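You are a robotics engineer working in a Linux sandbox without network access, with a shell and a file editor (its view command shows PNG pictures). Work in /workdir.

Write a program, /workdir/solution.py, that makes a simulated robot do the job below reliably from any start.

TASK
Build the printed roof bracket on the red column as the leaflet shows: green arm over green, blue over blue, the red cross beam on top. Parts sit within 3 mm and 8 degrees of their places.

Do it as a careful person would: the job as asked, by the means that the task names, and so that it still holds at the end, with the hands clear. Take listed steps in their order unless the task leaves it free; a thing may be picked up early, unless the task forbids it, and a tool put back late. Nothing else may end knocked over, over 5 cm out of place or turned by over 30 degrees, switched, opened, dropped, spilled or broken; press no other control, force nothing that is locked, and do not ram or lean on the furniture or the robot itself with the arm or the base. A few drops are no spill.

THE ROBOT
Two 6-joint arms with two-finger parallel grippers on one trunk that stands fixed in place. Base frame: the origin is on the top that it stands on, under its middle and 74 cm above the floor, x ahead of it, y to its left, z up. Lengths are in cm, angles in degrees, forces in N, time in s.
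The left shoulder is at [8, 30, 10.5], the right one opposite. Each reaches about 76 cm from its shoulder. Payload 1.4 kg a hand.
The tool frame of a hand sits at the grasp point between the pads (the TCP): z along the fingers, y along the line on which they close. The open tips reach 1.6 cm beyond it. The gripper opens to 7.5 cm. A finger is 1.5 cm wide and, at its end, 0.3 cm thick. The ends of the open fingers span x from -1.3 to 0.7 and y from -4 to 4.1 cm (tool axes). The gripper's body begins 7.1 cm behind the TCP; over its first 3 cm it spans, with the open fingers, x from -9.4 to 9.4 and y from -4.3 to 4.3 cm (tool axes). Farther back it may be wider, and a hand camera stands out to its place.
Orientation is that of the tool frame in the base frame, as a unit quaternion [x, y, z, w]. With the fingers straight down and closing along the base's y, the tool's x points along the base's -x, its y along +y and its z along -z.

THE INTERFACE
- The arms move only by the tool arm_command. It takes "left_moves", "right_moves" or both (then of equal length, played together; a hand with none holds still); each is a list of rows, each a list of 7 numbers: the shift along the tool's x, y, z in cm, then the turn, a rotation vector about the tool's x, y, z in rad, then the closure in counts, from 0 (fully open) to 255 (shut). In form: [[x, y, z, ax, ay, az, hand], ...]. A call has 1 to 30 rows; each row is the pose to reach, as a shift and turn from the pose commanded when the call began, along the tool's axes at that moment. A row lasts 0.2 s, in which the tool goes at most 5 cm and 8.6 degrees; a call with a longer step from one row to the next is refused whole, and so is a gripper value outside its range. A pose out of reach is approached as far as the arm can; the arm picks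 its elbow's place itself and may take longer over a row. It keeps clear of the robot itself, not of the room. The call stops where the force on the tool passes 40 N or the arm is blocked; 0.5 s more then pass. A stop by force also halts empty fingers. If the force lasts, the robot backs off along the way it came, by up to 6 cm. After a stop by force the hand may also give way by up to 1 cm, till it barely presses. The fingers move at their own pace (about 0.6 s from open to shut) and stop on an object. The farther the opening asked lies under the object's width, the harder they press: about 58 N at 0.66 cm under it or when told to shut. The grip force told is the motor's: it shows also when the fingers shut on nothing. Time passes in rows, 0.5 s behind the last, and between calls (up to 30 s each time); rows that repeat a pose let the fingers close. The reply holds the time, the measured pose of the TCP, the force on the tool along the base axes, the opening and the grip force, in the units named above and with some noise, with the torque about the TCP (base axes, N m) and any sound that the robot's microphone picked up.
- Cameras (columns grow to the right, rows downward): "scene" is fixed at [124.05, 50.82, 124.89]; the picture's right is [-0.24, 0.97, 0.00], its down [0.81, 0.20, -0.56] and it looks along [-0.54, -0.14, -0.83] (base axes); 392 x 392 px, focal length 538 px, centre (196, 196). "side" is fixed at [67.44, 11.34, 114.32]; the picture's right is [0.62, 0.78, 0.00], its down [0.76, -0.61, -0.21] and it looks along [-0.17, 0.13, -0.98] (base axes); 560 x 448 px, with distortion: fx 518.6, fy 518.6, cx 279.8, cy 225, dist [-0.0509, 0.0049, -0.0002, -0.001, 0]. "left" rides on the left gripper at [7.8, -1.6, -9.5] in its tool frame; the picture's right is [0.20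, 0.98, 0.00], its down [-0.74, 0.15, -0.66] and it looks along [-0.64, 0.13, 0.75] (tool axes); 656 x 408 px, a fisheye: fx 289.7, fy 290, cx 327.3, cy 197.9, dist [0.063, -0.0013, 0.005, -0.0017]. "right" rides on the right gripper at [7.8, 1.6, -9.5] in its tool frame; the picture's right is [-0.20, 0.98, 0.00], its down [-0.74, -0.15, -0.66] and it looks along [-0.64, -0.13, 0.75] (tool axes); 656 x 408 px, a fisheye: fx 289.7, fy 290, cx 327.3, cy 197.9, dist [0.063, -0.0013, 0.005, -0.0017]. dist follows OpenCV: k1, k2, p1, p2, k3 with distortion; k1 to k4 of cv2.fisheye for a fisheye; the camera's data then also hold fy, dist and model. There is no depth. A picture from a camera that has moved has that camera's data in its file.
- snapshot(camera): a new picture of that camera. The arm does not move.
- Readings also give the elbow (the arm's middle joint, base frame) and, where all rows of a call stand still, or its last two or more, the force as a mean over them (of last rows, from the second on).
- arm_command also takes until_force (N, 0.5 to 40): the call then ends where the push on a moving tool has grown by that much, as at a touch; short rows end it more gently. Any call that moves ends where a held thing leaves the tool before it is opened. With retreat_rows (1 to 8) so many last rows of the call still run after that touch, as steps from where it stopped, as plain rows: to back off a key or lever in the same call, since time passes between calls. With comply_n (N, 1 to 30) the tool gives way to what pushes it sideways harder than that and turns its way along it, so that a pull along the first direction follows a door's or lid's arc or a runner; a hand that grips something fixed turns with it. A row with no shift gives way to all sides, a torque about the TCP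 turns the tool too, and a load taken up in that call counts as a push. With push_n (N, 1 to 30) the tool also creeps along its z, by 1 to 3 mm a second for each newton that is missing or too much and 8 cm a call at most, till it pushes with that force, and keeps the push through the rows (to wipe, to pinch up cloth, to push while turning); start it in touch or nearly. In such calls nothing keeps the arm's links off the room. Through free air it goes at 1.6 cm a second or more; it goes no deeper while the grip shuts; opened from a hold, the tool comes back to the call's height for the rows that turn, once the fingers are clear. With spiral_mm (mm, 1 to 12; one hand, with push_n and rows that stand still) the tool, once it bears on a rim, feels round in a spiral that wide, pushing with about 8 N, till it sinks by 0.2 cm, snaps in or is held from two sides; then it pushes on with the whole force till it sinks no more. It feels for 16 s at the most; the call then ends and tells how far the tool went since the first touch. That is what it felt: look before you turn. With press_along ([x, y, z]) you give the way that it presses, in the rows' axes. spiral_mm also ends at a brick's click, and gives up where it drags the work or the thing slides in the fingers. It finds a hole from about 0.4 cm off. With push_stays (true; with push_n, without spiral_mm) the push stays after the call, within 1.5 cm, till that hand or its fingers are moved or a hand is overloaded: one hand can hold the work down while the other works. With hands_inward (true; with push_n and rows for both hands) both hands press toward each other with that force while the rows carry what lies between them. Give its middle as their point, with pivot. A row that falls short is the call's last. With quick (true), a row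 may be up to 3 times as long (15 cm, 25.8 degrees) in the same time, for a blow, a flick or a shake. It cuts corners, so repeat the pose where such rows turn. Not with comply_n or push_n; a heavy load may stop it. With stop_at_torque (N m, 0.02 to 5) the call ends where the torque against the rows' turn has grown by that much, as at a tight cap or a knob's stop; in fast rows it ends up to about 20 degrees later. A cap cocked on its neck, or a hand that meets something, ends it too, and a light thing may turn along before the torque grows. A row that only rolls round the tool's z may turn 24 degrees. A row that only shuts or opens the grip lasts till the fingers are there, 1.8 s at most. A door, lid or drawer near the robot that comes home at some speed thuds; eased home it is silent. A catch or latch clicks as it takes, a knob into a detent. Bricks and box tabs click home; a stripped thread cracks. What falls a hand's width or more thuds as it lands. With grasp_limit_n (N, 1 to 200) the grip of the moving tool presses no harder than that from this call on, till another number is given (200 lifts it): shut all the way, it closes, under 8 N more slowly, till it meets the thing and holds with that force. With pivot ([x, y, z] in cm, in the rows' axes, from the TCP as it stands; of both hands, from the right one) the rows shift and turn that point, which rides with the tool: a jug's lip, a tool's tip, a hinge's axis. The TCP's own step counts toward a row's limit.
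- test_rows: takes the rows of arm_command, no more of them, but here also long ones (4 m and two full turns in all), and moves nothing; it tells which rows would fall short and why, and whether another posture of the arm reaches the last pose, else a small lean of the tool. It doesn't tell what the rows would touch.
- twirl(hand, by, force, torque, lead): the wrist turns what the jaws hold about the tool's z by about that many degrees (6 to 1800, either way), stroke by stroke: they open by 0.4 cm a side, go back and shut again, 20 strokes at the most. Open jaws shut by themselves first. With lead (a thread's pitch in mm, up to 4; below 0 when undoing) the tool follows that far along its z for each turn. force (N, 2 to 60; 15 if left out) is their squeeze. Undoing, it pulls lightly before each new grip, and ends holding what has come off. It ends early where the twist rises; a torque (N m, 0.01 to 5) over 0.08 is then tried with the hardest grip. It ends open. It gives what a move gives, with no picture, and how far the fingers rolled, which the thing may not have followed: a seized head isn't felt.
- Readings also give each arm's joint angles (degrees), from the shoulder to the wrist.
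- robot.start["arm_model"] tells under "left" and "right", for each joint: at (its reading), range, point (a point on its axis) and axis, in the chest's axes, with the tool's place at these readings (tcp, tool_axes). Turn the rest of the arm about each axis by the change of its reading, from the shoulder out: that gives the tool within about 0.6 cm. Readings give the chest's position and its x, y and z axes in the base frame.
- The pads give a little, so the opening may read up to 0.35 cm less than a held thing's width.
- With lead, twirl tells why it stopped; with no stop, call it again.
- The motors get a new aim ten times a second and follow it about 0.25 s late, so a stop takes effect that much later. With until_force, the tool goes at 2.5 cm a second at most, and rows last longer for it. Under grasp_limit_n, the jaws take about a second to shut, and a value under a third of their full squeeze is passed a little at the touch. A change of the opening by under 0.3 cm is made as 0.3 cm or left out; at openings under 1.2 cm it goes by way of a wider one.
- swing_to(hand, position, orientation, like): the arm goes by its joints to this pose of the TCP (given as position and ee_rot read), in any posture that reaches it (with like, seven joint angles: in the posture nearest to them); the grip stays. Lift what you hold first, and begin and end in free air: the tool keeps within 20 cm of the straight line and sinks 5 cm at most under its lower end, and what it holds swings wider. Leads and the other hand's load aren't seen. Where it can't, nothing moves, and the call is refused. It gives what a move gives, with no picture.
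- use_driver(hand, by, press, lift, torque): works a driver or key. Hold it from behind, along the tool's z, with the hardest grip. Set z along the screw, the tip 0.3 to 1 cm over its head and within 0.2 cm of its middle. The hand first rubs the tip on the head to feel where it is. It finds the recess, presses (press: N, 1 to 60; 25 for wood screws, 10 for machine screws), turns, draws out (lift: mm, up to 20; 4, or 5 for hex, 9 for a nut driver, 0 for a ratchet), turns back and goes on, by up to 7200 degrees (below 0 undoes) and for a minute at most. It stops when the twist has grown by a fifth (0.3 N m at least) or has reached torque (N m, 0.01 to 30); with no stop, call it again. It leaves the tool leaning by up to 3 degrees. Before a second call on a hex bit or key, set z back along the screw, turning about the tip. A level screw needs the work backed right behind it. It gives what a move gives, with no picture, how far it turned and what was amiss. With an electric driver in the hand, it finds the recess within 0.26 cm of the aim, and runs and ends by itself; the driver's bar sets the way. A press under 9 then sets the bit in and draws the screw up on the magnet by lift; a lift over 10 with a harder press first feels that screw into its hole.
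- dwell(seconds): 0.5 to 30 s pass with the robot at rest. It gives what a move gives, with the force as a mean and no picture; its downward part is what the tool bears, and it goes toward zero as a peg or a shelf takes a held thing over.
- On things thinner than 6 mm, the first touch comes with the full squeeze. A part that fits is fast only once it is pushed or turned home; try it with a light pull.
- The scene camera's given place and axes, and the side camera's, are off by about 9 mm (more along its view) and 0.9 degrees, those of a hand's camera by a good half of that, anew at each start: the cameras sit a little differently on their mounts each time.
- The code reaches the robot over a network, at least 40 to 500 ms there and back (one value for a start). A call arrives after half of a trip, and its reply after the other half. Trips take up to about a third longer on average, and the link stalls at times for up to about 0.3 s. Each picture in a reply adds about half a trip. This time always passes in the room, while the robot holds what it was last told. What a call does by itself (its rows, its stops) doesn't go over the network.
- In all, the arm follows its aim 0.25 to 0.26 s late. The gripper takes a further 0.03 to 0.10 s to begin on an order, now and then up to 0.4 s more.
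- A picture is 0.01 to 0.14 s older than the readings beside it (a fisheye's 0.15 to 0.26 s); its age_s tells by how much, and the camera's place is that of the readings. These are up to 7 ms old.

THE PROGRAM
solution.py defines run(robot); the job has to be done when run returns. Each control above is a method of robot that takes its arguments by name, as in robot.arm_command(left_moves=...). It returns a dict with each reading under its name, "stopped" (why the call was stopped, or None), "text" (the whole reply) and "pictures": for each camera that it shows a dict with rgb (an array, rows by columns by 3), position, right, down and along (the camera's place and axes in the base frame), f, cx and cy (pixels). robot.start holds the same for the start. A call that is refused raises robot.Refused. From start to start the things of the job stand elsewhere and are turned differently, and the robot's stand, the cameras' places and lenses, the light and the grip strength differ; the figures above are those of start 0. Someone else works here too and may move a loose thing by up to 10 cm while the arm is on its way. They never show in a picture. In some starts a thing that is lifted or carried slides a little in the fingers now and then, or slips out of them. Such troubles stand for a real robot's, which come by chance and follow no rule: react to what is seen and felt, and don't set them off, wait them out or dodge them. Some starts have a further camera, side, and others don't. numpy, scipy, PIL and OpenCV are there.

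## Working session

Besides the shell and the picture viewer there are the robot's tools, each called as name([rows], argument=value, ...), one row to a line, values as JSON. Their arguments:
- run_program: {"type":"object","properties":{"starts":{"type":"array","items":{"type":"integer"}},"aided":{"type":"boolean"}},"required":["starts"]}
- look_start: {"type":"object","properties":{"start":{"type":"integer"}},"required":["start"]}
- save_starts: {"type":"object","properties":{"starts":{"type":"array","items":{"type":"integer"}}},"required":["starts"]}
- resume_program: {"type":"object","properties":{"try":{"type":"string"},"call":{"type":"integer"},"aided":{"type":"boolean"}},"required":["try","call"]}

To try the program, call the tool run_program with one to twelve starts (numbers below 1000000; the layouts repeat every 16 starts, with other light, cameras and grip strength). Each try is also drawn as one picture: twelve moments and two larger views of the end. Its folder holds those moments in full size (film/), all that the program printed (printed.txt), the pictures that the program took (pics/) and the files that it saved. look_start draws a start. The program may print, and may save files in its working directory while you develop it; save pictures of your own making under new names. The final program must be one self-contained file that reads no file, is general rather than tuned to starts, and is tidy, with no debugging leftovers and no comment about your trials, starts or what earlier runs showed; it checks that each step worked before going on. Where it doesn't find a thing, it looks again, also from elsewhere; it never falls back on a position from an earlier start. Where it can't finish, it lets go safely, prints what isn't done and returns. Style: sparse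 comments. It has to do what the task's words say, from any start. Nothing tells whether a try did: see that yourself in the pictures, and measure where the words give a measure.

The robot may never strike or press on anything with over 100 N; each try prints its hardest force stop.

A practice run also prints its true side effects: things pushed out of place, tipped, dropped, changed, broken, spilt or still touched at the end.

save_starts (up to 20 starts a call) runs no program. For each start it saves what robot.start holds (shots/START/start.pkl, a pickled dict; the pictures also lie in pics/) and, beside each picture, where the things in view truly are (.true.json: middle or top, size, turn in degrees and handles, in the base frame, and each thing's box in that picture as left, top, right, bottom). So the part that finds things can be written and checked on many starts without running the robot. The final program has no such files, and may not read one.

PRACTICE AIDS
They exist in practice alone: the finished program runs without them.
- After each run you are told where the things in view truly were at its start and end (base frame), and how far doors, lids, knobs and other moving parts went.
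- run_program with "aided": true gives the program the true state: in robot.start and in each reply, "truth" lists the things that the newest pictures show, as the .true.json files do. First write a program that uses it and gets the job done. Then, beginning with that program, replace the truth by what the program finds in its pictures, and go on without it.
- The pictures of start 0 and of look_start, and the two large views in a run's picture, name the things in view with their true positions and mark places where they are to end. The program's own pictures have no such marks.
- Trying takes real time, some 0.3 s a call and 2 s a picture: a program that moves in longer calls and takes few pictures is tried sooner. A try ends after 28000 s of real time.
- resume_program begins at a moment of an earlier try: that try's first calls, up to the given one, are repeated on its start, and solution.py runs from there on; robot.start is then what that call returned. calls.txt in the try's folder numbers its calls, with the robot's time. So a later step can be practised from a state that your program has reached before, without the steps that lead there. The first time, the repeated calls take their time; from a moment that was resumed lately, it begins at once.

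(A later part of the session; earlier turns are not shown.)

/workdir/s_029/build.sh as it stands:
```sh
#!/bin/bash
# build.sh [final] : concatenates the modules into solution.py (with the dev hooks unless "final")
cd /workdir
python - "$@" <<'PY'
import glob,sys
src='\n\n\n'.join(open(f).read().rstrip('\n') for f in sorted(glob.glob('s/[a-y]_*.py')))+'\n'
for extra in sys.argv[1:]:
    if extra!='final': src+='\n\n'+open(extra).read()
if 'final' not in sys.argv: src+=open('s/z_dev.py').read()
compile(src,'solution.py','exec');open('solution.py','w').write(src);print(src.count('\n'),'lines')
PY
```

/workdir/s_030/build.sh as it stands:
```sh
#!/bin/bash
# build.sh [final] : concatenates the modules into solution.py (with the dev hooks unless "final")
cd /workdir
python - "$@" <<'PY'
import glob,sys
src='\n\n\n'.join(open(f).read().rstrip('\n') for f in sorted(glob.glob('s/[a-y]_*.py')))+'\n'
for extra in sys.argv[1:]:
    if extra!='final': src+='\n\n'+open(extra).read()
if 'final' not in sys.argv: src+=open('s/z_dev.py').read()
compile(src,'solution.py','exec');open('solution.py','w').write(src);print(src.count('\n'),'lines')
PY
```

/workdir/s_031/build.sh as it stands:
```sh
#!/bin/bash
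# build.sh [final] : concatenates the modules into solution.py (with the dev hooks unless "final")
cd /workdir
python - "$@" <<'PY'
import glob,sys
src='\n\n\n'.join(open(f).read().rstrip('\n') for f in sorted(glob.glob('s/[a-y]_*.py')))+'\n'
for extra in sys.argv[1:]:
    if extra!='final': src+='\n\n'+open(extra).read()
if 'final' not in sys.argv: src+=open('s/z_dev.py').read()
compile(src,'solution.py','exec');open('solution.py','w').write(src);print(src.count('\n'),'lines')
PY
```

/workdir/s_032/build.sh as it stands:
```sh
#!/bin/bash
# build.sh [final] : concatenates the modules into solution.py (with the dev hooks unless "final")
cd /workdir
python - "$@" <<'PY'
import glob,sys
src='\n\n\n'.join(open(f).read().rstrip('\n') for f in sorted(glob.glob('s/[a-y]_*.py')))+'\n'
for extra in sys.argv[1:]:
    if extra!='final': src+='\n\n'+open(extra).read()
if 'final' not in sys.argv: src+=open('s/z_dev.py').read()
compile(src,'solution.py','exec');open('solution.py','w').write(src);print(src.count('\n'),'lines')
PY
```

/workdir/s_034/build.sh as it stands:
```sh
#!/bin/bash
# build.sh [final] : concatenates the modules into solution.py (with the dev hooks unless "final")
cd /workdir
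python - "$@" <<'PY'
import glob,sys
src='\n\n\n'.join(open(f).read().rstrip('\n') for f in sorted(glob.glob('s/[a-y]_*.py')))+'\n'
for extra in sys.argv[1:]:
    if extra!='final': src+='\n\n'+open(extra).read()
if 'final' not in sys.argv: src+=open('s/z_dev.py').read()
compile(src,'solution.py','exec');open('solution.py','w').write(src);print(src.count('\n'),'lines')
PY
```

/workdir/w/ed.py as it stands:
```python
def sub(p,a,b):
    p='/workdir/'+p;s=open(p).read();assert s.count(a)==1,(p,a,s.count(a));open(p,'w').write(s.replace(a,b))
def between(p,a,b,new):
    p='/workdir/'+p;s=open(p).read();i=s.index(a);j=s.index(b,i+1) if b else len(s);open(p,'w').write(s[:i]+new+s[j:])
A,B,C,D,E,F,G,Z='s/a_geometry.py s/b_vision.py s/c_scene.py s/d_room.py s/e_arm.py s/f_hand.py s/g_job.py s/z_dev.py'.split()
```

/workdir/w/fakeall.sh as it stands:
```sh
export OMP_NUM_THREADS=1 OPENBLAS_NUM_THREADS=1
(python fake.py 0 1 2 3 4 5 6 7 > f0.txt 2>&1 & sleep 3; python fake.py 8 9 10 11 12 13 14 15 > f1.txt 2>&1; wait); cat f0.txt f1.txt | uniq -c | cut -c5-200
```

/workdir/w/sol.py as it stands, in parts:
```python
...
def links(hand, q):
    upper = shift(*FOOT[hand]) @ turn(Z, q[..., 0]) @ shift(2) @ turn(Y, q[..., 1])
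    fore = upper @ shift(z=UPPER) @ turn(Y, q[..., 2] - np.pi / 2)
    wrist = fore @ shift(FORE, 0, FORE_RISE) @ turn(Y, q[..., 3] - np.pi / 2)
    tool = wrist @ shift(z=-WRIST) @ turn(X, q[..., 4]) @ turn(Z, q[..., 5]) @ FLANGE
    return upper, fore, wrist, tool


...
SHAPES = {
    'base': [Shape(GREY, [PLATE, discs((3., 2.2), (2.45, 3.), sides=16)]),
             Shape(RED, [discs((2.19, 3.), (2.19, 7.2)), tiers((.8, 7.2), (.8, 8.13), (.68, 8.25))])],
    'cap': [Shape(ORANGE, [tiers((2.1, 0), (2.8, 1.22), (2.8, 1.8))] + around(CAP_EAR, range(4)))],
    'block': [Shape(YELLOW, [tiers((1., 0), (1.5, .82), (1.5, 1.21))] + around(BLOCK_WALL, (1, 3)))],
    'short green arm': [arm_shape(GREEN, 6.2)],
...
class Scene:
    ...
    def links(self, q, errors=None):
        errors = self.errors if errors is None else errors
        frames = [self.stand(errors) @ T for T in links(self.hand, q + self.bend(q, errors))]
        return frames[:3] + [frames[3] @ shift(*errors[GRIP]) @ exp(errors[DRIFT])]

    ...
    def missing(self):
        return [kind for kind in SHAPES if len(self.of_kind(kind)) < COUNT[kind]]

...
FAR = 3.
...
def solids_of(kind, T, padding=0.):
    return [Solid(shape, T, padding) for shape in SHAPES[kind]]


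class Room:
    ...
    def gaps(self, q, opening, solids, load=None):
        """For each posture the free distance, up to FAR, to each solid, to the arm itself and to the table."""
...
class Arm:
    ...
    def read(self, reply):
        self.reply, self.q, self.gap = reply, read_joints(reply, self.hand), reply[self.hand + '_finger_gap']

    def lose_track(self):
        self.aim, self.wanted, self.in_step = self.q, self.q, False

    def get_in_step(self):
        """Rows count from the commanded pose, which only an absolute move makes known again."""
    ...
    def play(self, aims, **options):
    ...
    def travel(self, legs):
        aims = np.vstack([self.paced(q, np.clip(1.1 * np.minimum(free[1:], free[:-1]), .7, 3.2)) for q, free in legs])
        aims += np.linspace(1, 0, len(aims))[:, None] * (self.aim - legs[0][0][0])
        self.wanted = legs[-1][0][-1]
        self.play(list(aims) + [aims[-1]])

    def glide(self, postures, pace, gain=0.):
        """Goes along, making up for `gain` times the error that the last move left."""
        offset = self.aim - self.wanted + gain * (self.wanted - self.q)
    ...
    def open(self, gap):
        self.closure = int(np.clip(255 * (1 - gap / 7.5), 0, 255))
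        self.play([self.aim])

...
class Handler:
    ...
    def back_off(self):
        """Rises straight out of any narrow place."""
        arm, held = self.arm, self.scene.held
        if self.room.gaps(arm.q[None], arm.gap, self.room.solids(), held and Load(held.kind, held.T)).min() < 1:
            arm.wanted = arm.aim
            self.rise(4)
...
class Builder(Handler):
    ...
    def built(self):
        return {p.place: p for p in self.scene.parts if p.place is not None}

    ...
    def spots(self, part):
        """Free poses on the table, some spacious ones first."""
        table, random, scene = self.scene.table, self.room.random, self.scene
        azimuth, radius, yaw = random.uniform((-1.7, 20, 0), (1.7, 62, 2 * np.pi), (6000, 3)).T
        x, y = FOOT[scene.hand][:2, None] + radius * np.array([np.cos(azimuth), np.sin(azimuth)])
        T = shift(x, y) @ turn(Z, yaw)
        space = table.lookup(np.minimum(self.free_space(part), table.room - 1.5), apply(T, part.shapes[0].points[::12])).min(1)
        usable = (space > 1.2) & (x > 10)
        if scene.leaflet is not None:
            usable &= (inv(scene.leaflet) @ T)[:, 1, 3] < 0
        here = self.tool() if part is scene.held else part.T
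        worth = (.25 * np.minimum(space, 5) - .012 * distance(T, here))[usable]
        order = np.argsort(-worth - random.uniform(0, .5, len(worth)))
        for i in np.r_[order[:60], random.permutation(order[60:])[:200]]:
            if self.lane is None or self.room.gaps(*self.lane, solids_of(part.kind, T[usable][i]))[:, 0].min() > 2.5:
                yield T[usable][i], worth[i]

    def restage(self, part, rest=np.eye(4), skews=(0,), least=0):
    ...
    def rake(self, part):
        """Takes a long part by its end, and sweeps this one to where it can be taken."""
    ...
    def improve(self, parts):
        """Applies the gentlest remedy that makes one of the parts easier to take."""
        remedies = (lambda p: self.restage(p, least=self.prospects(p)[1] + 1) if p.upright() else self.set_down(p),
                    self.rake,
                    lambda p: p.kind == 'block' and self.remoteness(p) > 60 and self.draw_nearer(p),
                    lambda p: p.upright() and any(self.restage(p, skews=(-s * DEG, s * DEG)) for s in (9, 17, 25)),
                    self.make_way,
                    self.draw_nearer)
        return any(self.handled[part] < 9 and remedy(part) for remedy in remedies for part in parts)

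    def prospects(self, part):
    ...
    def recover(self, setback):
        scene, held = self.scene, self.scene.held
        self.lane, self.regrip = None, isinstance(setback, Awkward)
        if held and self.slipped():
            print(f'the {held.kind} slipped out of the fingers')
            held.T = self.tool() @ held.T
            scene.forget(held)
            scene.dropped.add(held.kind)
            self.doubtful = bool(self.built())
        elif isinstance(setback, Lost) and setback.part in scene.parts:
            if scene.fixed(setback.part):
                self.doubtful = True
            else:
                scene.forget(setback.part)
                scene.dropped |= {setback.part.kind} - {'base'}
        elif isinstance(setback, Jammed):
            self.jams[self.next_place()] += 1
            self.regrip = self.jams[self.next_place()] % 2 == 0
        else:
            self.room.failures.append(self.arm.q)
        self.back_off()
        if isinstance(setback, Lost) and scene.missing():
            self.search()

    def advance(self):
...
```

```bash
cd /workdir; cat s/d_room.py
```

```text
# ---------------------------------------------------------------- keeping clear

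def balls(radius, xs, ys, zs):
    return np.pad(box(xs, ys, zs), ((0, 0), (0, 1)), constant_values=radius)


def finger_balls():
    rows = [balls(1.5, np.linspace(-8.2, -.3, 7), [1.3], [-5.6])]
    for z in (1.45, 1.1, .7, .25, -.3, -1, -1.8, -2.7, -3.6):
        front, back, inner, outer = (np.interp(-z, -FINGER_SECTIONS[:, 0], FINGER_SECTIONS[:, k]) for k in (1, 2, 3, 4))
        r = (outer - inner) / 2
        rows.append(balls(r, np.linspace(front - r, back + r, 4 if z > .5 else 6), [inner + r], [z]))
    return np.vstack(rows)


# The arm as balls (x, y, z, radius) in the frames of its links, and one finger.
LINK_BALLS = [np.vstack([balls(2.9, [0], [0], np.arange(8, 24, 1.5)), balls(4, [0], [0], [UPPER])]),
              balls(3.5, np.linspace(5, FORE, 10), [0], [FORE_RISE]),
              balls(3.6, [0, 3, 6], [0], [-WRIST, -3.5]),
              np.vstack([balls(1.8, np.linspace(-8, -.5, 5), np.linspace(-2.9, 2.9, 4), [-8.6]),
                         balls(3.3, [-4.4], [0], [-11.5, -14, -16.6]), balls(1.5, [1.5, 3.5], [0], [-10.3])])]
CAMERA_BALLS = np.array([[8.4, 1.7, -10.3, 1.9], [5.8, 1.2, -10.3, 1.5]])
FINGER_BALLS = finger_balls()
FAR = 3.
TOWER = np.array([0, -5, 68, 86, 0, 0]) * DEG
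Solid = namedtuple('Solid', 'shape T padding', defaults=[0.])
Load = namedtuple('Load', 'kind T')


def within_limits(q):
    return np.clip(q, np.maximum(LOWEST + DEG, (-9, -9, STRAIGHT + 10 * DEG, -9, -9, -9)), HIGHEST - DEG)


def solids_of(kind, T, padding=0.):
    return [Solid(shape, T, padding) for shape in SHAPES[kind]]


class Room:
    """Tells how far the arm and its load stay from everything else, and finds ways through."""

    def __init__(self, scene, idle_hand, idle_q):
        self.scene, self.random, self.failures = scene, np.random.default_rng(0), []
        self.hand_balls = np.vstack([LINK_BALLS[3], CAMERA_BALLS * (1, np.sign(scene.mount[1, 3]), 1, 1)])
        idle = np.vstack([apply(T, b[:, :3]) for T, b in zip(links(idle_hand, idle_q), LINK_BALLS)]
                         + [FOOT[idle_hand], links(idle_hand, idle_q)[3][:3, 3]])
        foot = shift(*FOOT[scene.hand][:2])
        pieces = [(idle[:, None] + box((-6, 6), (-5, 5), (-4, 4))).reshape(-1, 3),
                  discs((4.6, 0), (4.6, 9), sides=12), discs((4.6, 9), (5.3, 20), (6.3, 40), (6.3, 90), sides=12),
                  apply(foot, box((-4.5, 4.5), (-10.5, 10.5), (0, 1.5))), apply(foot, discs((4.5, 0), (4.5, 7), sides=8))]
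        self.robot = [Solid(Shape(OTHER, [piece], step=9), np.eye(4)) for piece in pieces]
        self.stray_base = Shape(OTHER, [discs((19, 0), (19, 2.2), (12, 8.3), sides=12)], step=9)
        self.stray_part = Shape(OTHER, [discs((19, 0), (19, 2.5), sides=12)], step=9)

    def solids(self, without=()):
        scene = self.scene
        solids = self.robot + [s for p in scene.parts if p is not scene.held and p not in without
                               for s in solids_of(p.kind, p.T)]
        if scene.leaflet is not None:
            solids.append(Solid(LEAFLET, scene.leaflet))
        return solids + [Solid(self.stray_base if kind == 'base' else self.stray_part, shift(*scene.last_seen[kind][:2]))
                         for kind in scene.missing() if kind in scene.last_seen and (kind == 'base' or not scene.held)]

    def gaps(self, q, opening, solids, load=None):
        """For each posture the free distance, up to FAR, to each solid, to the arm itself and to the table."""
        frames = self.scene.links(q)
        half = np.broadcast_to(opening, len(q)) / 2
        groups = list(zip(frames, LINK_BALLS[:3] + [self.hand_balls]))
        groups += [(frames[3] @ shift(y=side * half), FINGER_BALLS * (1, side, 1, 1)) for side in (-1, 1)]
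        if load:
            shape = SHAPES[load.kind][0]
            groups.append((frames[3] @ load.T, np.pad(shape.points[::8], ((0, 0), (0, 1)), constant_values=.1)))
        free = np.full((len(q), len(solids) + 2), FAR)
        limits = np.array([(c.min(0), c.max(0)) for s in solids for c in [apply(s.T, s.shape.corners)]]).reshape(-1, 2, 3)
        for k, (frame, spheres) in enumerate(groups):
            P, r = apply(frame, spheres[:, :3]), spheres[:, 3]
            reach = r.max() + FAR
            near = ((P.min(1)[:, None] - reach < limits[:, 1]) & (P.max(1)[:, None] + reach > limits[:, 0])).all(2)
            for i in np.flatnonzero(near.any(0)):
                rows = np.flatnonzero(near[:, i])
                n, m = np.nonzero(norm(P[rows] - np.clip(P[rows], *limits[i]), axis=2) < r + FAR)
                shape, T, padding = solids[i]
                np.minimum.at(free[:, i], rows[n], shape.distance(apply(inv(T), P[rows[n], m])) - r[m] - padding)
            if k > 1:
                local = apply(inv(frames[0]), P)
                beside = norm(local - np.clip(local, 0, (0, 0, UPPER)), axis=2) - r - 4.5
                free[:, -2] = np.minimum(free[:, -2], beside.min(1))
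            free[:, -1] = np.minimum(free[:, -1], (P[..., 2] - r).min(1))
        return free

    def apart(self, a, b):
        """A rough measure of how far the hand travels between postures."""
        weights = np.array([25, 20, 15, 12, 12, 9])
        return distance(links(self.scene.hand, a)[3], links(self.scene.hand, b)[3]) + .5 * norm((a - b) * weights, axis=-1)

    def stations(self, start, goal, count):
        random, ends = self.random, self.scene.tool(np.array([start, goal]))
        above = shift(z=np.array([1.5, 3, 5, 8, 12]))[:, None] @ ends
        moves = random.normal(size=(count, 6)) * random.uniform(.2, 1, (count, 1)) * (6, 6, 6, .3, .3, .3)
        around_ends = [shift(*m[:2], abs(m[2])) @ ends[i % 2] @ exp(m * (0, 0, 0, 1, 1, 1)) for i, m in enumerate(moves)]
        q, slack = self.scene.joints_for(np.concatenate([above.reshape(-1, 4, 4), around_ends]))
        between = start + (goal - start) * np.clip(random.uniform(-.15, 1.15, (count, 1)), 0, 1)
        between += (TOWER - between) * (0, 1, 1, 1, 1, 0) * random.uniform(0, 1, (count, 1)) ** 1.5
        between += random.normal(size=(count, 6)) * random.uniform(0, 1, (count, 1)) * np.array([8, 8, 10, 14, 12, 12]) * DEG
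        return np.vstack([q[slack > DEG], within_limits(between)])

    def thread(self, ends, clear):
        """Stations through narrow places: trees of free legs grow from both ends until they meet."""
        nodes, ways, random = ends, [[0], [1]], self.random
        for side in [0, 1] * 20:
            mine, others = ([i for i, way in enumerate(ways) if way[0] == s] for s in (side, 1 - side))
            joins = others[-3:] + list(random.choice(others, 3))
            nearby = nodes[random.choice(mine[-40:], 40)] + random.normal(size=(40, 6)) * np.array([8, 10, 14, 18, 20, 25]) * DEG
            targets = np.vstack([nodes[joins], within_limits(nearby), self.stations(*ends, 4)[-4:]])
            lengths = self.apart(targets[:, None], nodes[mine])
            origins, lengths = np.array(mine)[lengths.argmin(1)], lengths.min(1) + 1e-6
            legs, done, alive = targets - nodes[origins], np.zeros(len(targets)), np.arange(len(targets))
            while len(alive):
                onward = np.minimum(1, done[alive] + 1.2 / lengths[alive])
                free = clear(nodes[origins[alive]] + onward[:, None] * legs[alive])
                done[alive[free]] = onward[free]
                alive = alive[free & (onward < 1)]
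            for k, join in enumerate(joins):
                if done[k] == 1:
                    return nodes[ways[origins[k]][1:] + ways[join][1:]]
            grown = np.flatnonzero(done * lengths > 2)
            ways += [ways[origins[k]] + [len(ways) + n] for n, k in enumerate(grown)]
            nodes = np.vstack([nodes, nodes[origins[grown]] + .8 * done[grown, None] * legs[grown]])
        return nodes[:0]

    def route(self, start, goal, opening, load=None):
        """Straight legs in joint space, each as postures with their free distances."""
        solids, ends, table = self.solids(), np.array([start, goal]), self.scene.table
        tight = self.gaps(ends, opening, solids, load)

        def inland(q):
            return table.lookup(table.room, (self.scene.tool(q) @ load.T)[:, :3, 3]) if load else np.full(len(q), 9.)

        def check(q, extra=0.):
            free = self.gaps(q, opening, solids, load)
            away = self.apart(q[:, None], ends)[..., None]
            needed = np.minimum(margin, (tight - .15 + margin / 15 * away).min(1))
            over_table = inland(q) >= np.minimum(5 * (margin - 1), (inland(ends) - 1 + away[..., 0] / 10).min(1))
            return (free >= needed + extra).all(1) & over_table, free.min(1)

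        for count, margin in ((30, 1.8), (50, 1.8), (0, 1.8), (0, 1.3), (0, .8)):
            nodes = self.stations(start, goal, count) if count else self.thread(ends, lambda q: check(q, .1)[0])
            nodes = np.vstack([ends, nodes[check(nodes)[0]]])
            cost, legs = self.apart(nodes[:, None], nodes) + 2, {}
            for _ in range(2 * count or 400):
                before = dijkstra(cost, indices=0, return_predecessors=True)[1]
                if before[1] < 0:
                    break
                way = [1]
                while way[0]:
                    way.insert(0, before[way[0]])
                for i, j in zip(way, way[1:]):
                    if (i, j) not in legs:
                        q = np.linspace(nodes[i], nodes[j], 3 + int(cost[i, j] / 1.5))
                        clear, free = check(q)
                        if not clear.all():
                            cost[i, j] = cost[j, i] = np.inf
                            break
                        legs[i, j] = q, free
                else:
                    return [legs[leg] for leg in zip(way, way[1:])]
        self.failures.append(goal)
        raise Setback('no free way')


# ---------------------------------------------------------------- grasps

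PAD_MIDDLE = np.array([-.4, 0, .7])
PAD = np.array([[x, 0, z] for z in np.arange(1.5, -1, -.2) for x in np.arange(.4, max(-1.9, z - 2.2), -.2)])
WIDTH = {kind: 1.74 if kind == 'cross beam' else 2 * shapes[-1].high[1] for kind, shapes in SHAPES.items()}
SPARE, LIFT = .8, 3.5


def span(kind, grasps):
    """How wide the part is between the fingers in each grasp."""
    widths = np.array([.8, WIDTH[kind], 2.41] if 'arm' in kind else [WIDTH[kind]] * 3)
    return widths[np.abs(grasps[..., :3, 1]).argmax(-1)]


def grasp_table(kind, frames, middle=PAD_MIDDLE, least=.6):
    """Tool poses, in the part's frame, that close along the y of the frames, and how well each holds the part."""
    poses = (np.array(frames)[:, None] @ turn(Y, np.arange(0, 360, 7.5) * DEG) @ DOWN @ shift(*-middle)).reshape(-1, 4, 4)
    pads = apply(poses @ shift(y=span(kind, poses) / 2 - .05), PAD)
    touch = SHAPES[kind][-1].distance(pads.reshape(-1, 3)).reshape(len(poses), -1) < 0
    area = touch.sum(1) * .04
    centre = (apply(poses, PAD) * touch[..., None]).sum(1) / touch.sum(1, keepdims=True).clip(1)
    lever = norm(centre[:, :2], axis=1) * (span(kind, poses) > 1)
    merits = np.minimum(area, 2.6) / 1.3 - .15 * lever - .1 * np.maximum(0, lever - 5)
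    return poses[area > least], merits[area > least]


def level_grasps(kind, along, heights):
    sides = QUARTER[:2 if kind == 'block' else 1]
    return grasp_table(kind, [side @ shift(x, 0, z) for side in sides for x in along for z in heights])


def usual_grasps(kind):
    half = int(SHAPES[kind][0].high[0])
    along = np.arange(1 - half, half) if half < 7 else np.r_[1 - half:half:1.5, -2.4, 2.4]
    along = {'base': [0], 'block': [0], 'cap': [-1.6, 0, 1.6]}.get(kind, along)
    heights = {'base': (5, 5.8), 'block': (1.15, 1.4, 1.65), 'cap': (1.7, 2.1)}.get(kind, (1.25, 1.55, 1.85))
    return level_grasps(kind, along, heights)


def tumbled_grasps(kind):
    """Grasps of a part that lies otherwise than upright. An arm on its side can only be set upright by a peg."""
    if 'arm' not in kind:
        across, heights = ((-.7, -.35, 0, .35, .7), (.6, .9, 1.3)) if kind == 'block' else ((-1.6, 0, 1.6), (1.2, 1.7, 2.1))
        return level_grasps(kind, across, heights)
    peg = SHAPES[kind][0].high[0] - PEG_INSET
    body = grasp_table(kind, [shift(x, y, 1.2) @ turn(X, angle) for x in (-2.8, 2.8)
                              for y, angle in ((-.4, np.pi / 2), (.4, np.pi / 2), (0, 0))])
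    pegs = grasp_table(kind, [shift(x, y, z) @ QUARTER[1] for x in (-peg, peg) for y in (-.36, -.18, 0, .18, .36)
                              for z in (2.95, 3.02, 3.1)], np.array([0, 0, 1.6]), .15)
    return np.concatenate([body[0], pegs[0]]), np.r_[body[1], 12 * np.minimum(pegs[1] - .3, 0)]


GRASPS = {kind: usual_grasps(kind) for kind in SHAPES}
TUMBLED_GRASPS = {kind: GRASPS[kind] if kind in ('base', 'cross beam') else tumbled_grasps(kind) for kind in GRASPS}


def grasps_at(kind, T):
    return (GRASPS if T[2, 2] > .8 else TUMBLED_GRASPS)[kind]


def twins(kind):
    return np.array(QUARTER[::4 // FOLDS[kind]])


def spare_for(skew):
    return SPARE + 1.8 * abs(skew)


def skewed(kind, grasps, angle):
    """Grasps of an upright part with one finger higher than the other. The closing fingers tip the part to suit."""
    frames = shift(z=1.5) @ turn(Z, np.arctan2(-grasps[:, 0, 1], grasps[:, 1, 1]))
    rise = (WIDTH[kind] + spare_for(angle)) / 2 * abs(np.sin(angle))
    return shift(z=rise) @ frames @ turn(X, angle) @ inv(frames) @ grasps


def rate(room, kind, T, grasps, solids, ease=0., spare=SPARE):
    """How well each grasp suits the part at this pose (-inf: not at all), and the turn of the part that suits best."""
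    tools = T @ twins(kind)[:, None] @ grasps
    score = np.full(tools.shape[:2], -np.inf)
    index = np.argwhere(tools[..., 2, 2] < -.4)
    lifted = shift(z=np.linspace(0, LIFT, 4))[:, None] @ tools[tuple(index.T)]
    q, slack = room.scene.joints_for(lifted)
    slack = slack.min(0) / DEG
    alive, free = np.flatnonzero(slack > 2 - 10 * ease), np.full(len(index), FAR)
    widths = span(kind, grasps)[index[:, 1]]
    for postures in q:
        if len(alive):
            gaps = room.gaps(postures[alive], widths[alive] + spare, solids + solids_of(kind, T)) + ease
            gaps[:, -3] += .25 * (widths[alive] < 1) + 2 * ease
            free[alive] = np.minimum(free[alive], np.delete(gaps, (-3, -1), 1).min(1))
            alive = alive[(gaps.min(1) > .2) & (gaps[:, -3] > .3) & (gaps[:, -1] > .28)]
    lean = np.arcsin(-lifted[0, alive, 2, 0]) / (45 * DEG)
    failed = sum(np.exp(-room.apart(q[:, alive], posture).min(0) / 4) for posture in room.failures[-6:])
    score[tuple(index[alive].T)] = (np.minimum(free[alive], 1.2) + np.minimum(slack[alive] / 8, 1)
                                    - .6 * (lean - .1) ** 2 - .7 * failed - 2.2)
    return score.max(0), twins(kind)[score.argmax(0)]


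SHUT_TIPS = np.array([[x, side * np.interp(z, (-2, 0, 1.6), (1., .53, .2)), z] for side in (-1, 1)
                      for z in np.arange(1.6, -1.5, -.25) for x in np.linspace(.5, max(-3.5, z - 2.1), 9)])
PRESS = .8


def drags(room, part):
    """Tool poses in which the flat of the shut fingers bears on the part's top, where it does, and their merits."""
    scene, centre, shape = room.scene, part.centre(), part.shapes[0]
    out = centre - FOOT[scene.hand]
    frame = shift(*centre[:2], apply(part.T, shape.corners)[:, 2].max()) @ turn(Z, np.arctan2(out[1], out[0]))
    ahead, aside, swing, pitch, roll = np.array(list(itertools.product(
        np.arange(.8, 4.4, .5), np.arange(-1.5, 1.6, .5), (-24, -12, 0, 12, 24), range(38, 75, 4),
        (-110, -100, -90, -80, -70, 70, 80, 90, 100, 110)))).T
    tools = (frame @ shift(ahead, aside) @ turn(Z, swing * DEG) @ turn(Y, -pitch * DEG) @ DOWN @ turn(Z, roll * DEG)
             @ shift(z=-1.6))
    slack = scene.joints_for(tools)[1]
    keep = room.random.permutation(np.flatnonzero(slack > 0))[:4000]
    tools, sky = tools[keep], apply(inv(part.T), centre[None] + (0, 0, 1000))[0]
    sight = apply(inv(part.T) @ tools, SHUT_TIPS) - sky
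    drops = shape.cast(sky, unit(sight).reshape(-1, 3)).reshape(sight.shape[:2]) - norm(sight, axis=2)
    first, drop = drops.argmin(1), np.minimum(drops.min(1), 9)
    tools = shift(z=-drop) @ tools
    touch = (apply(tools, SHUT_TIPS[first, None])[:, 0] - centre) * (1, 1, 0)
    slack = scene.joints_for(shift(z=np.array([[-PRESS], [0], [2.5]])) @ tools)[1].min(0) / DEG
    on_flat = 1.6 - SHUT_TIPS[first, 2]
    # The part can't tip sideways if the flat is close above it on both sides of its middle.
    across, close = apply(inv(frame) @ tools, SHUT_TIPS)[..., 1], drops < drop[:, None] + .35
    cover = np.minimum(np.where(close, across, -3).max(1), np.where(close, -across, -3).max(1))
    merits = (.8 * np.minimum(on_flat, .8) + .4 * np.minimum(on_flat, 2) + 1.2 * np.minimum(cover, 1.3)
              - .01 * np.abs(np.abs(roll[keep]) - 90) - .015 * pitch[keep] + .05 * np.minimum(slack, 10))
    usable = (drop < 9) & (norm(touch, axis=1) > .7) & (slack > 0)
    return tools[usable], touch[usable], merits[usable]
```

```bash
cd /workdir/w; cat > /tmp/e.py <<'EOF'
from ed import *
sub(G,"""            if self.lane is None or self.room.gaps(*self.lane, solids_of(part.kind, T[usable][i]))[:, 0].min() > 2.5:
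                yield T[usable][i], worth[i]
""","""            gap = FAR if self.lane is None else self.room.gaps(*self.lane, solids_of(part.kind, T[usable][i]))[:, 0].min()
            if gap > 2.5 or part is scene.held:
                yield T[usable][i], worth[i] - 2 * np.clip(2.5 - gap, 0, 3)
""")
sub(G,"""                    self.rake,
""","""                    lambda p: p.shapes[0].high[0] < 4 and self.rake(p),
""")
sub(G,"""                    self.draw_nearer)
        return any(self.handled[part] < 9 and remedy(part) for remedy in remedies for part in parts)
""","""                    self.draw_nearer,
                    self.rake)
        patience = 9 + self.setbacks[len(self.built())]
        return any(self.handled[part] < patience and remedy(part) for remedy in remedies for part in parts)
""")
sub(E,"""        self.play(list(aims) + [aims[-1]])
""","""        self.play(list(aims) + [aims[-1]])
        if (links(self.hand, self.q)[3] - links(self.hand, self.aim)[3])[2, 3] > .4:
            self.get_in_step()
""")
sub(G,"""        self.back_off()
        if isinstance(setback, Lost) and scene.missing():
""","""        self.back_off()
        self.arm.lose_track()
        if isinstance(setback, Lost) and scene.missing():
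""")
EOF
PYTHONPATH=. python /tmp/e.py; python - <<'EOF'
import glob
exec(''.join(open(f).read() for f in sorted(glob.glob('/workdir/s/[a-y]_*.py'))))
for k,v in SHAPES.items(): print(k, v[0].high, v[0].radius)
EOF
python drift.py 2>&1 | tail -42 | cut -c1-170
```

```text
base [7. 7. 3.] 9.826622003516773
cap [2.8 2.8 3. ] 4.2343830719480255
block [1.5 1.5 2.1] 2.366960075708925
short green arm [6.2 0.9 3.1] 6.323733074695674
short blue arm [6.2 0.9 3.1] 6.323733074695674
long green arm [10.2  0.9  3.1] 10.275680026158852
long blue arm [10.2  0.9  3.1] 10.275680026158852
cross beam [10.8  10.8   1.97] 10.878317884673164
022_start30 36 med 0.23 p90 0.48 max 0.75 | zmax 0.54 last20 [-0.03 -0.05 -0.08  0.32] []
028_start84 46 med 0.50 p90 1.04 max 1.53 | zmax 0.26 last20 [-0.33  0.08 -0.6   1.68] []
029_start84 74 med 0.22 p90 0.92 max 1.50 | zmax 0.30 last20 [-0.06 -0.07 -0.1   0.4 ] []
029_start95 71 med 0.27 p90 0.58 max 1.59 | zmax 0.32 last20 [ 0.12 -0.02 -0.13  0.45] []
029_start96 74 med 0.19 p90 0.39 max 1.44 | zmax 0.39 last20 [ 0.02  0.06 -0.01  0.41] [(366, 0.05)]
029_start98 77 med 0.18 p90 1.22 max 1.56 | zmax 0.22 last20 [ 0.04 -0.05 -0.06  0.46] []
030_start100 78 med 0.20 p90 0.98 max 1.62 | zmax 0.38 last20 [-0.12 -0.01 -0.1   0.42] []
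030_start101 72 med 0.19 p90 1.12 max 1.77 | zmax 0.30 last20 [-0.11  0.03 -0.04  0.38] []
030_start102 64 med 0.19 p90 0.32 max 3.50 | zmax 0.64 last20 [-0.05 -0.    0.06  0.43] []
030_start103 70 med 0.15 p90 0.44 max 1.44 | zmax 0.34 last20 [-0.04 -0.03 -0.05  0.43] [(404, 0.01)]
030_start104 69 med 0.21 p90 0.62 max 1.32 | zmax 0.38 last20 [-0.01  0.02 -0.11  0.69] []
030_start105 68 med 0.17 p90 0.83 max 1.51 | zmax 0.34 last20 [-0.06 -0.04 -0.02  0.54] []
030_start106 53 med 0.16 p90 0.27 max 0.87 | zmax 0.66 last20 [ 0.01 -0.06  0.    0.5 ] [(475, 0.1), (482, 0.06)]
030_start107 61 med 0.15 p90 0.25 max 0.41 | zmax 0.23 last20 [-0.05 -0.07 -0.02  0.35] [(38, 0.03), (140, 0.12)]
030_start108 75 med 0.19 p90 0.49 max 1.47 | zmax 0.36 last20 [-0.02 -0.04 -0.07  0.42] [(432, 0.03)]
030_start109 64 med 0.20 p90 0.74 max 1.66 | zmax 0.23 last20 [ 0.04 -0.04 -0.11  0.47] []
030_start110 65 med 0.19 p90 0.89 max 1.34 | zmax 0.38 last20 [-0.09 -0.06 -0.1   0.4 ] []
030_start111 65 med 0.21 p90 0.36 max 1.48 | zmax 0.34 last20 [-0.07  0.16 -0.06  0.4 ] []
033_start5010 78 med 0.18 p90 1.14 max 1.49 | zmax 0.30 last20 [-0.02 -0.03 -0.09  0.46] []
034_start7008 79 med 0.22 p90 0.93 max 1.83 | zmax 0.27 last20 [-0.07  0.03 -0.11  0.43] []
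034_start7009 60 med 0.19 p90 0.39 max 1.53 | zmax 0.37 last20 [-0.05 -0.03 -0.04  0.43] []
034_start7010 89 med 0.23 p90 1.13 max 1.69 | zmax 0.33 last20 [-0.02 -0.02 -0.05  0.45] [(583, 0.02)]
034_start7012 81 med 0.22 p90 1.20 max 1.66 | zmax 0.33 last20 [-0.1   0.01 -0.05  0.39] []
034_start7013 73 med 0.20 p90 1.10 max 1.32 | zmax 0.43 last20 [-0.02  0.    0.03  0.41] []
034_start7014 58 med 0.17 p90 0.35 max 1.51 | zmax 0.31 last20 [ 0.   -0.05 -0.16  0.52] []
034_start7015 64 med 0.18 p90 0.67 max 2.02 | zmax 0.23 last20 [-0.01 -0.03 -0.15  0.39] []
034_start7016 60 med 0.19 p90 0.57 max 1.86 | zmax 0.22 last20 [-0.04 -0.01 -0.08  0.43] []
034_start7017 87 med 0.22 p90 0.74 max 1.78 | zmax 0.74 last20 [-0.03 -0.06  0.01  0.46] []
034_start7018 88 med 0.74 p90 1.01 max 1.16 | zmax 1.15 last20 [0.1  0.2  0.82 0.54] []
034_start7020 61 med 0.22 p90 0.68 max 1.44 | zmax 0.39 last20 [-0.05 -0.09 -0.02  0.48] []
034_start7023 62 med 0.19 p90 0.43 max 1.47 | zmax 0.42 last20 [ 0.06 -0.01  0.01  0.45] []
right_position: [4.39, -14.72, 2.73]
right_ee_rot: [-0.494, 0.848, 0.082, 0.17]
right_wrist_force: [-0.2, 1.0, 0.3]
right_torque: [0.0, 0.0, -0.01]
right_finger_gap: 7.45
right_grasp_force: 0.1
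right_joint angles: [102.6, -33.2, 0.0, 149.9, 48.0, 105.7, 40.0]
right_elbow: [8.71, -42.21, 32.6]
right joints allow a turn about the tool's z of: [0.0, -20.0]
chest position: [0.0, 0.02, 10.52]
chest axes: [[1.0, 0.0, 0.0], [0.0, 1.0, 0.0], [0.0, 0.0, 1.0]]
```

```bash
cd /workdir; bash s/build.sh; cd w; export OMP_NUM_THREADS=1 OPENBLAS_NUM_THREADS=1; (timeout 550 python fromlog.py 034/7017 154 3 > a.txt 2>&1 & sleep 3; timeout 550 python fromlog.py 034/7017 190 3 > b.txt 2>&1; wait); cat a.txt b.txt | cut -c1-400
```

```text
2633 lines
034/7017 0 B* C SG SB B B B B LG LB B B B B CB t31
034/7017 1 B* C SG SB B B B B LG LB B B B B CB t29
034/7017 2 B* C SG SB B B B B LG LB B B B B CB t27
034/7017 0 CB~ CB~ CB* C SG SB B B B B LG LB B B B B CB t34
034/7017 1 CB~ CB* C SG SB B B B B LG LB B B B B CB t34
034/7017 2 CB~ CB* CB* C SG SB B B B B LG LB B B B B CB t34
```

```bash
cd /workdir/w; bash fakeall.sh; cd ..; rm -rf s_035; cp -r s s_035
```

```text
  1 0 B* B* CB SW^65>59/12 SW59>52/8 B* CB SW^69>57/12 B* C SG SB B B B B LG LB B B B B CB calls 348 rows 2457 t57
  1 1 B* B* B* B* CB SW^69>57/12 B* C SG SB B B B B LG LB B B B B CB calls 335 rows 2333 t46
  1 2 B* B* CB ARC68>57/12 B* CB ARC73>66/12 SW^66>57/9 B* CB ARC76>70/12 ARC70>62/12 SW62>58/5 C SG SB B B B B LG LB B B B B CB calls 382 rows 2749 t88
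  1 3 B* B* B* B* C SG SB B B B B LG LB B B B B CB calls 298 rows 2054 t35
  1 4 B* B* CB SW^62>56/9 B* CB SW^70>58/12 B* CB SW73>63/12 SW^63>57/6 B* SG~ C SG SB B B B B LG LB B B B B CB calls 401 rows 2920 t75
  1 5 B* B* CB ARC66>55/12 B* CB SW70>60/12 SW^60>56/4 B* CB ARC76>70/12 SW70>60/12 B* C SG SB B B B B LG LB B B B B CB calls 391 rows 2852 t80
  1 6 B B* B* B* B* B* C SG SB B B B B LG LB B B B B CB* CB calls 347 rows 2448 t35
  1 7 B* CB* CB ARC69>64/12 CB ARC64>62/3 B* C SG SB B B B B LG LB B B B B CB calls 326 rows 2185 t60
  1 8 B* B* CB* CB SW^69>60/11 SW^60>55/6 B* C SG SB B B B B LG LB B B B B CB calls 326 rows 2388 t63
  1 9 B* CB* B* CB ARC75>69/12 ARC69>62/12 SW^62>51/11 B* C SG SB B B B B LG LB B B B B CB calls 333 rows 2446 t56
  1 10 B* C SG SB B B B B LG LB B B B B* B CB calls 268 rows 1755 t20
  1 11 B* C SG SB B B B B LG LB B B B B CB calls 253 rows 1710 t30
  1 12 B* CB ARC67>56/12 B* C SG SB B B B B LG LB B B B B CB calls 290 rows 1987 t38
  1 13 B* CB SW^66>66/6 ARC66>57/9 C SG SB B B B B LG LB B B B* B B CB calls 296 rows 1978 t51
  1 14 B* B* B* CB ARC74>67/12 SW^67>56/12 B* C SG SB B B B B LG LB B B B B CB calls 326 rows 2404 t57
  1 15 B* CB SW61>57/5 LB SW^57>53/5 SW^53>52/2 B* CB SW^65>54/12 B* C SG SB B B B B LG LB B B B B CB calls 354 rows 2565 t91
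```

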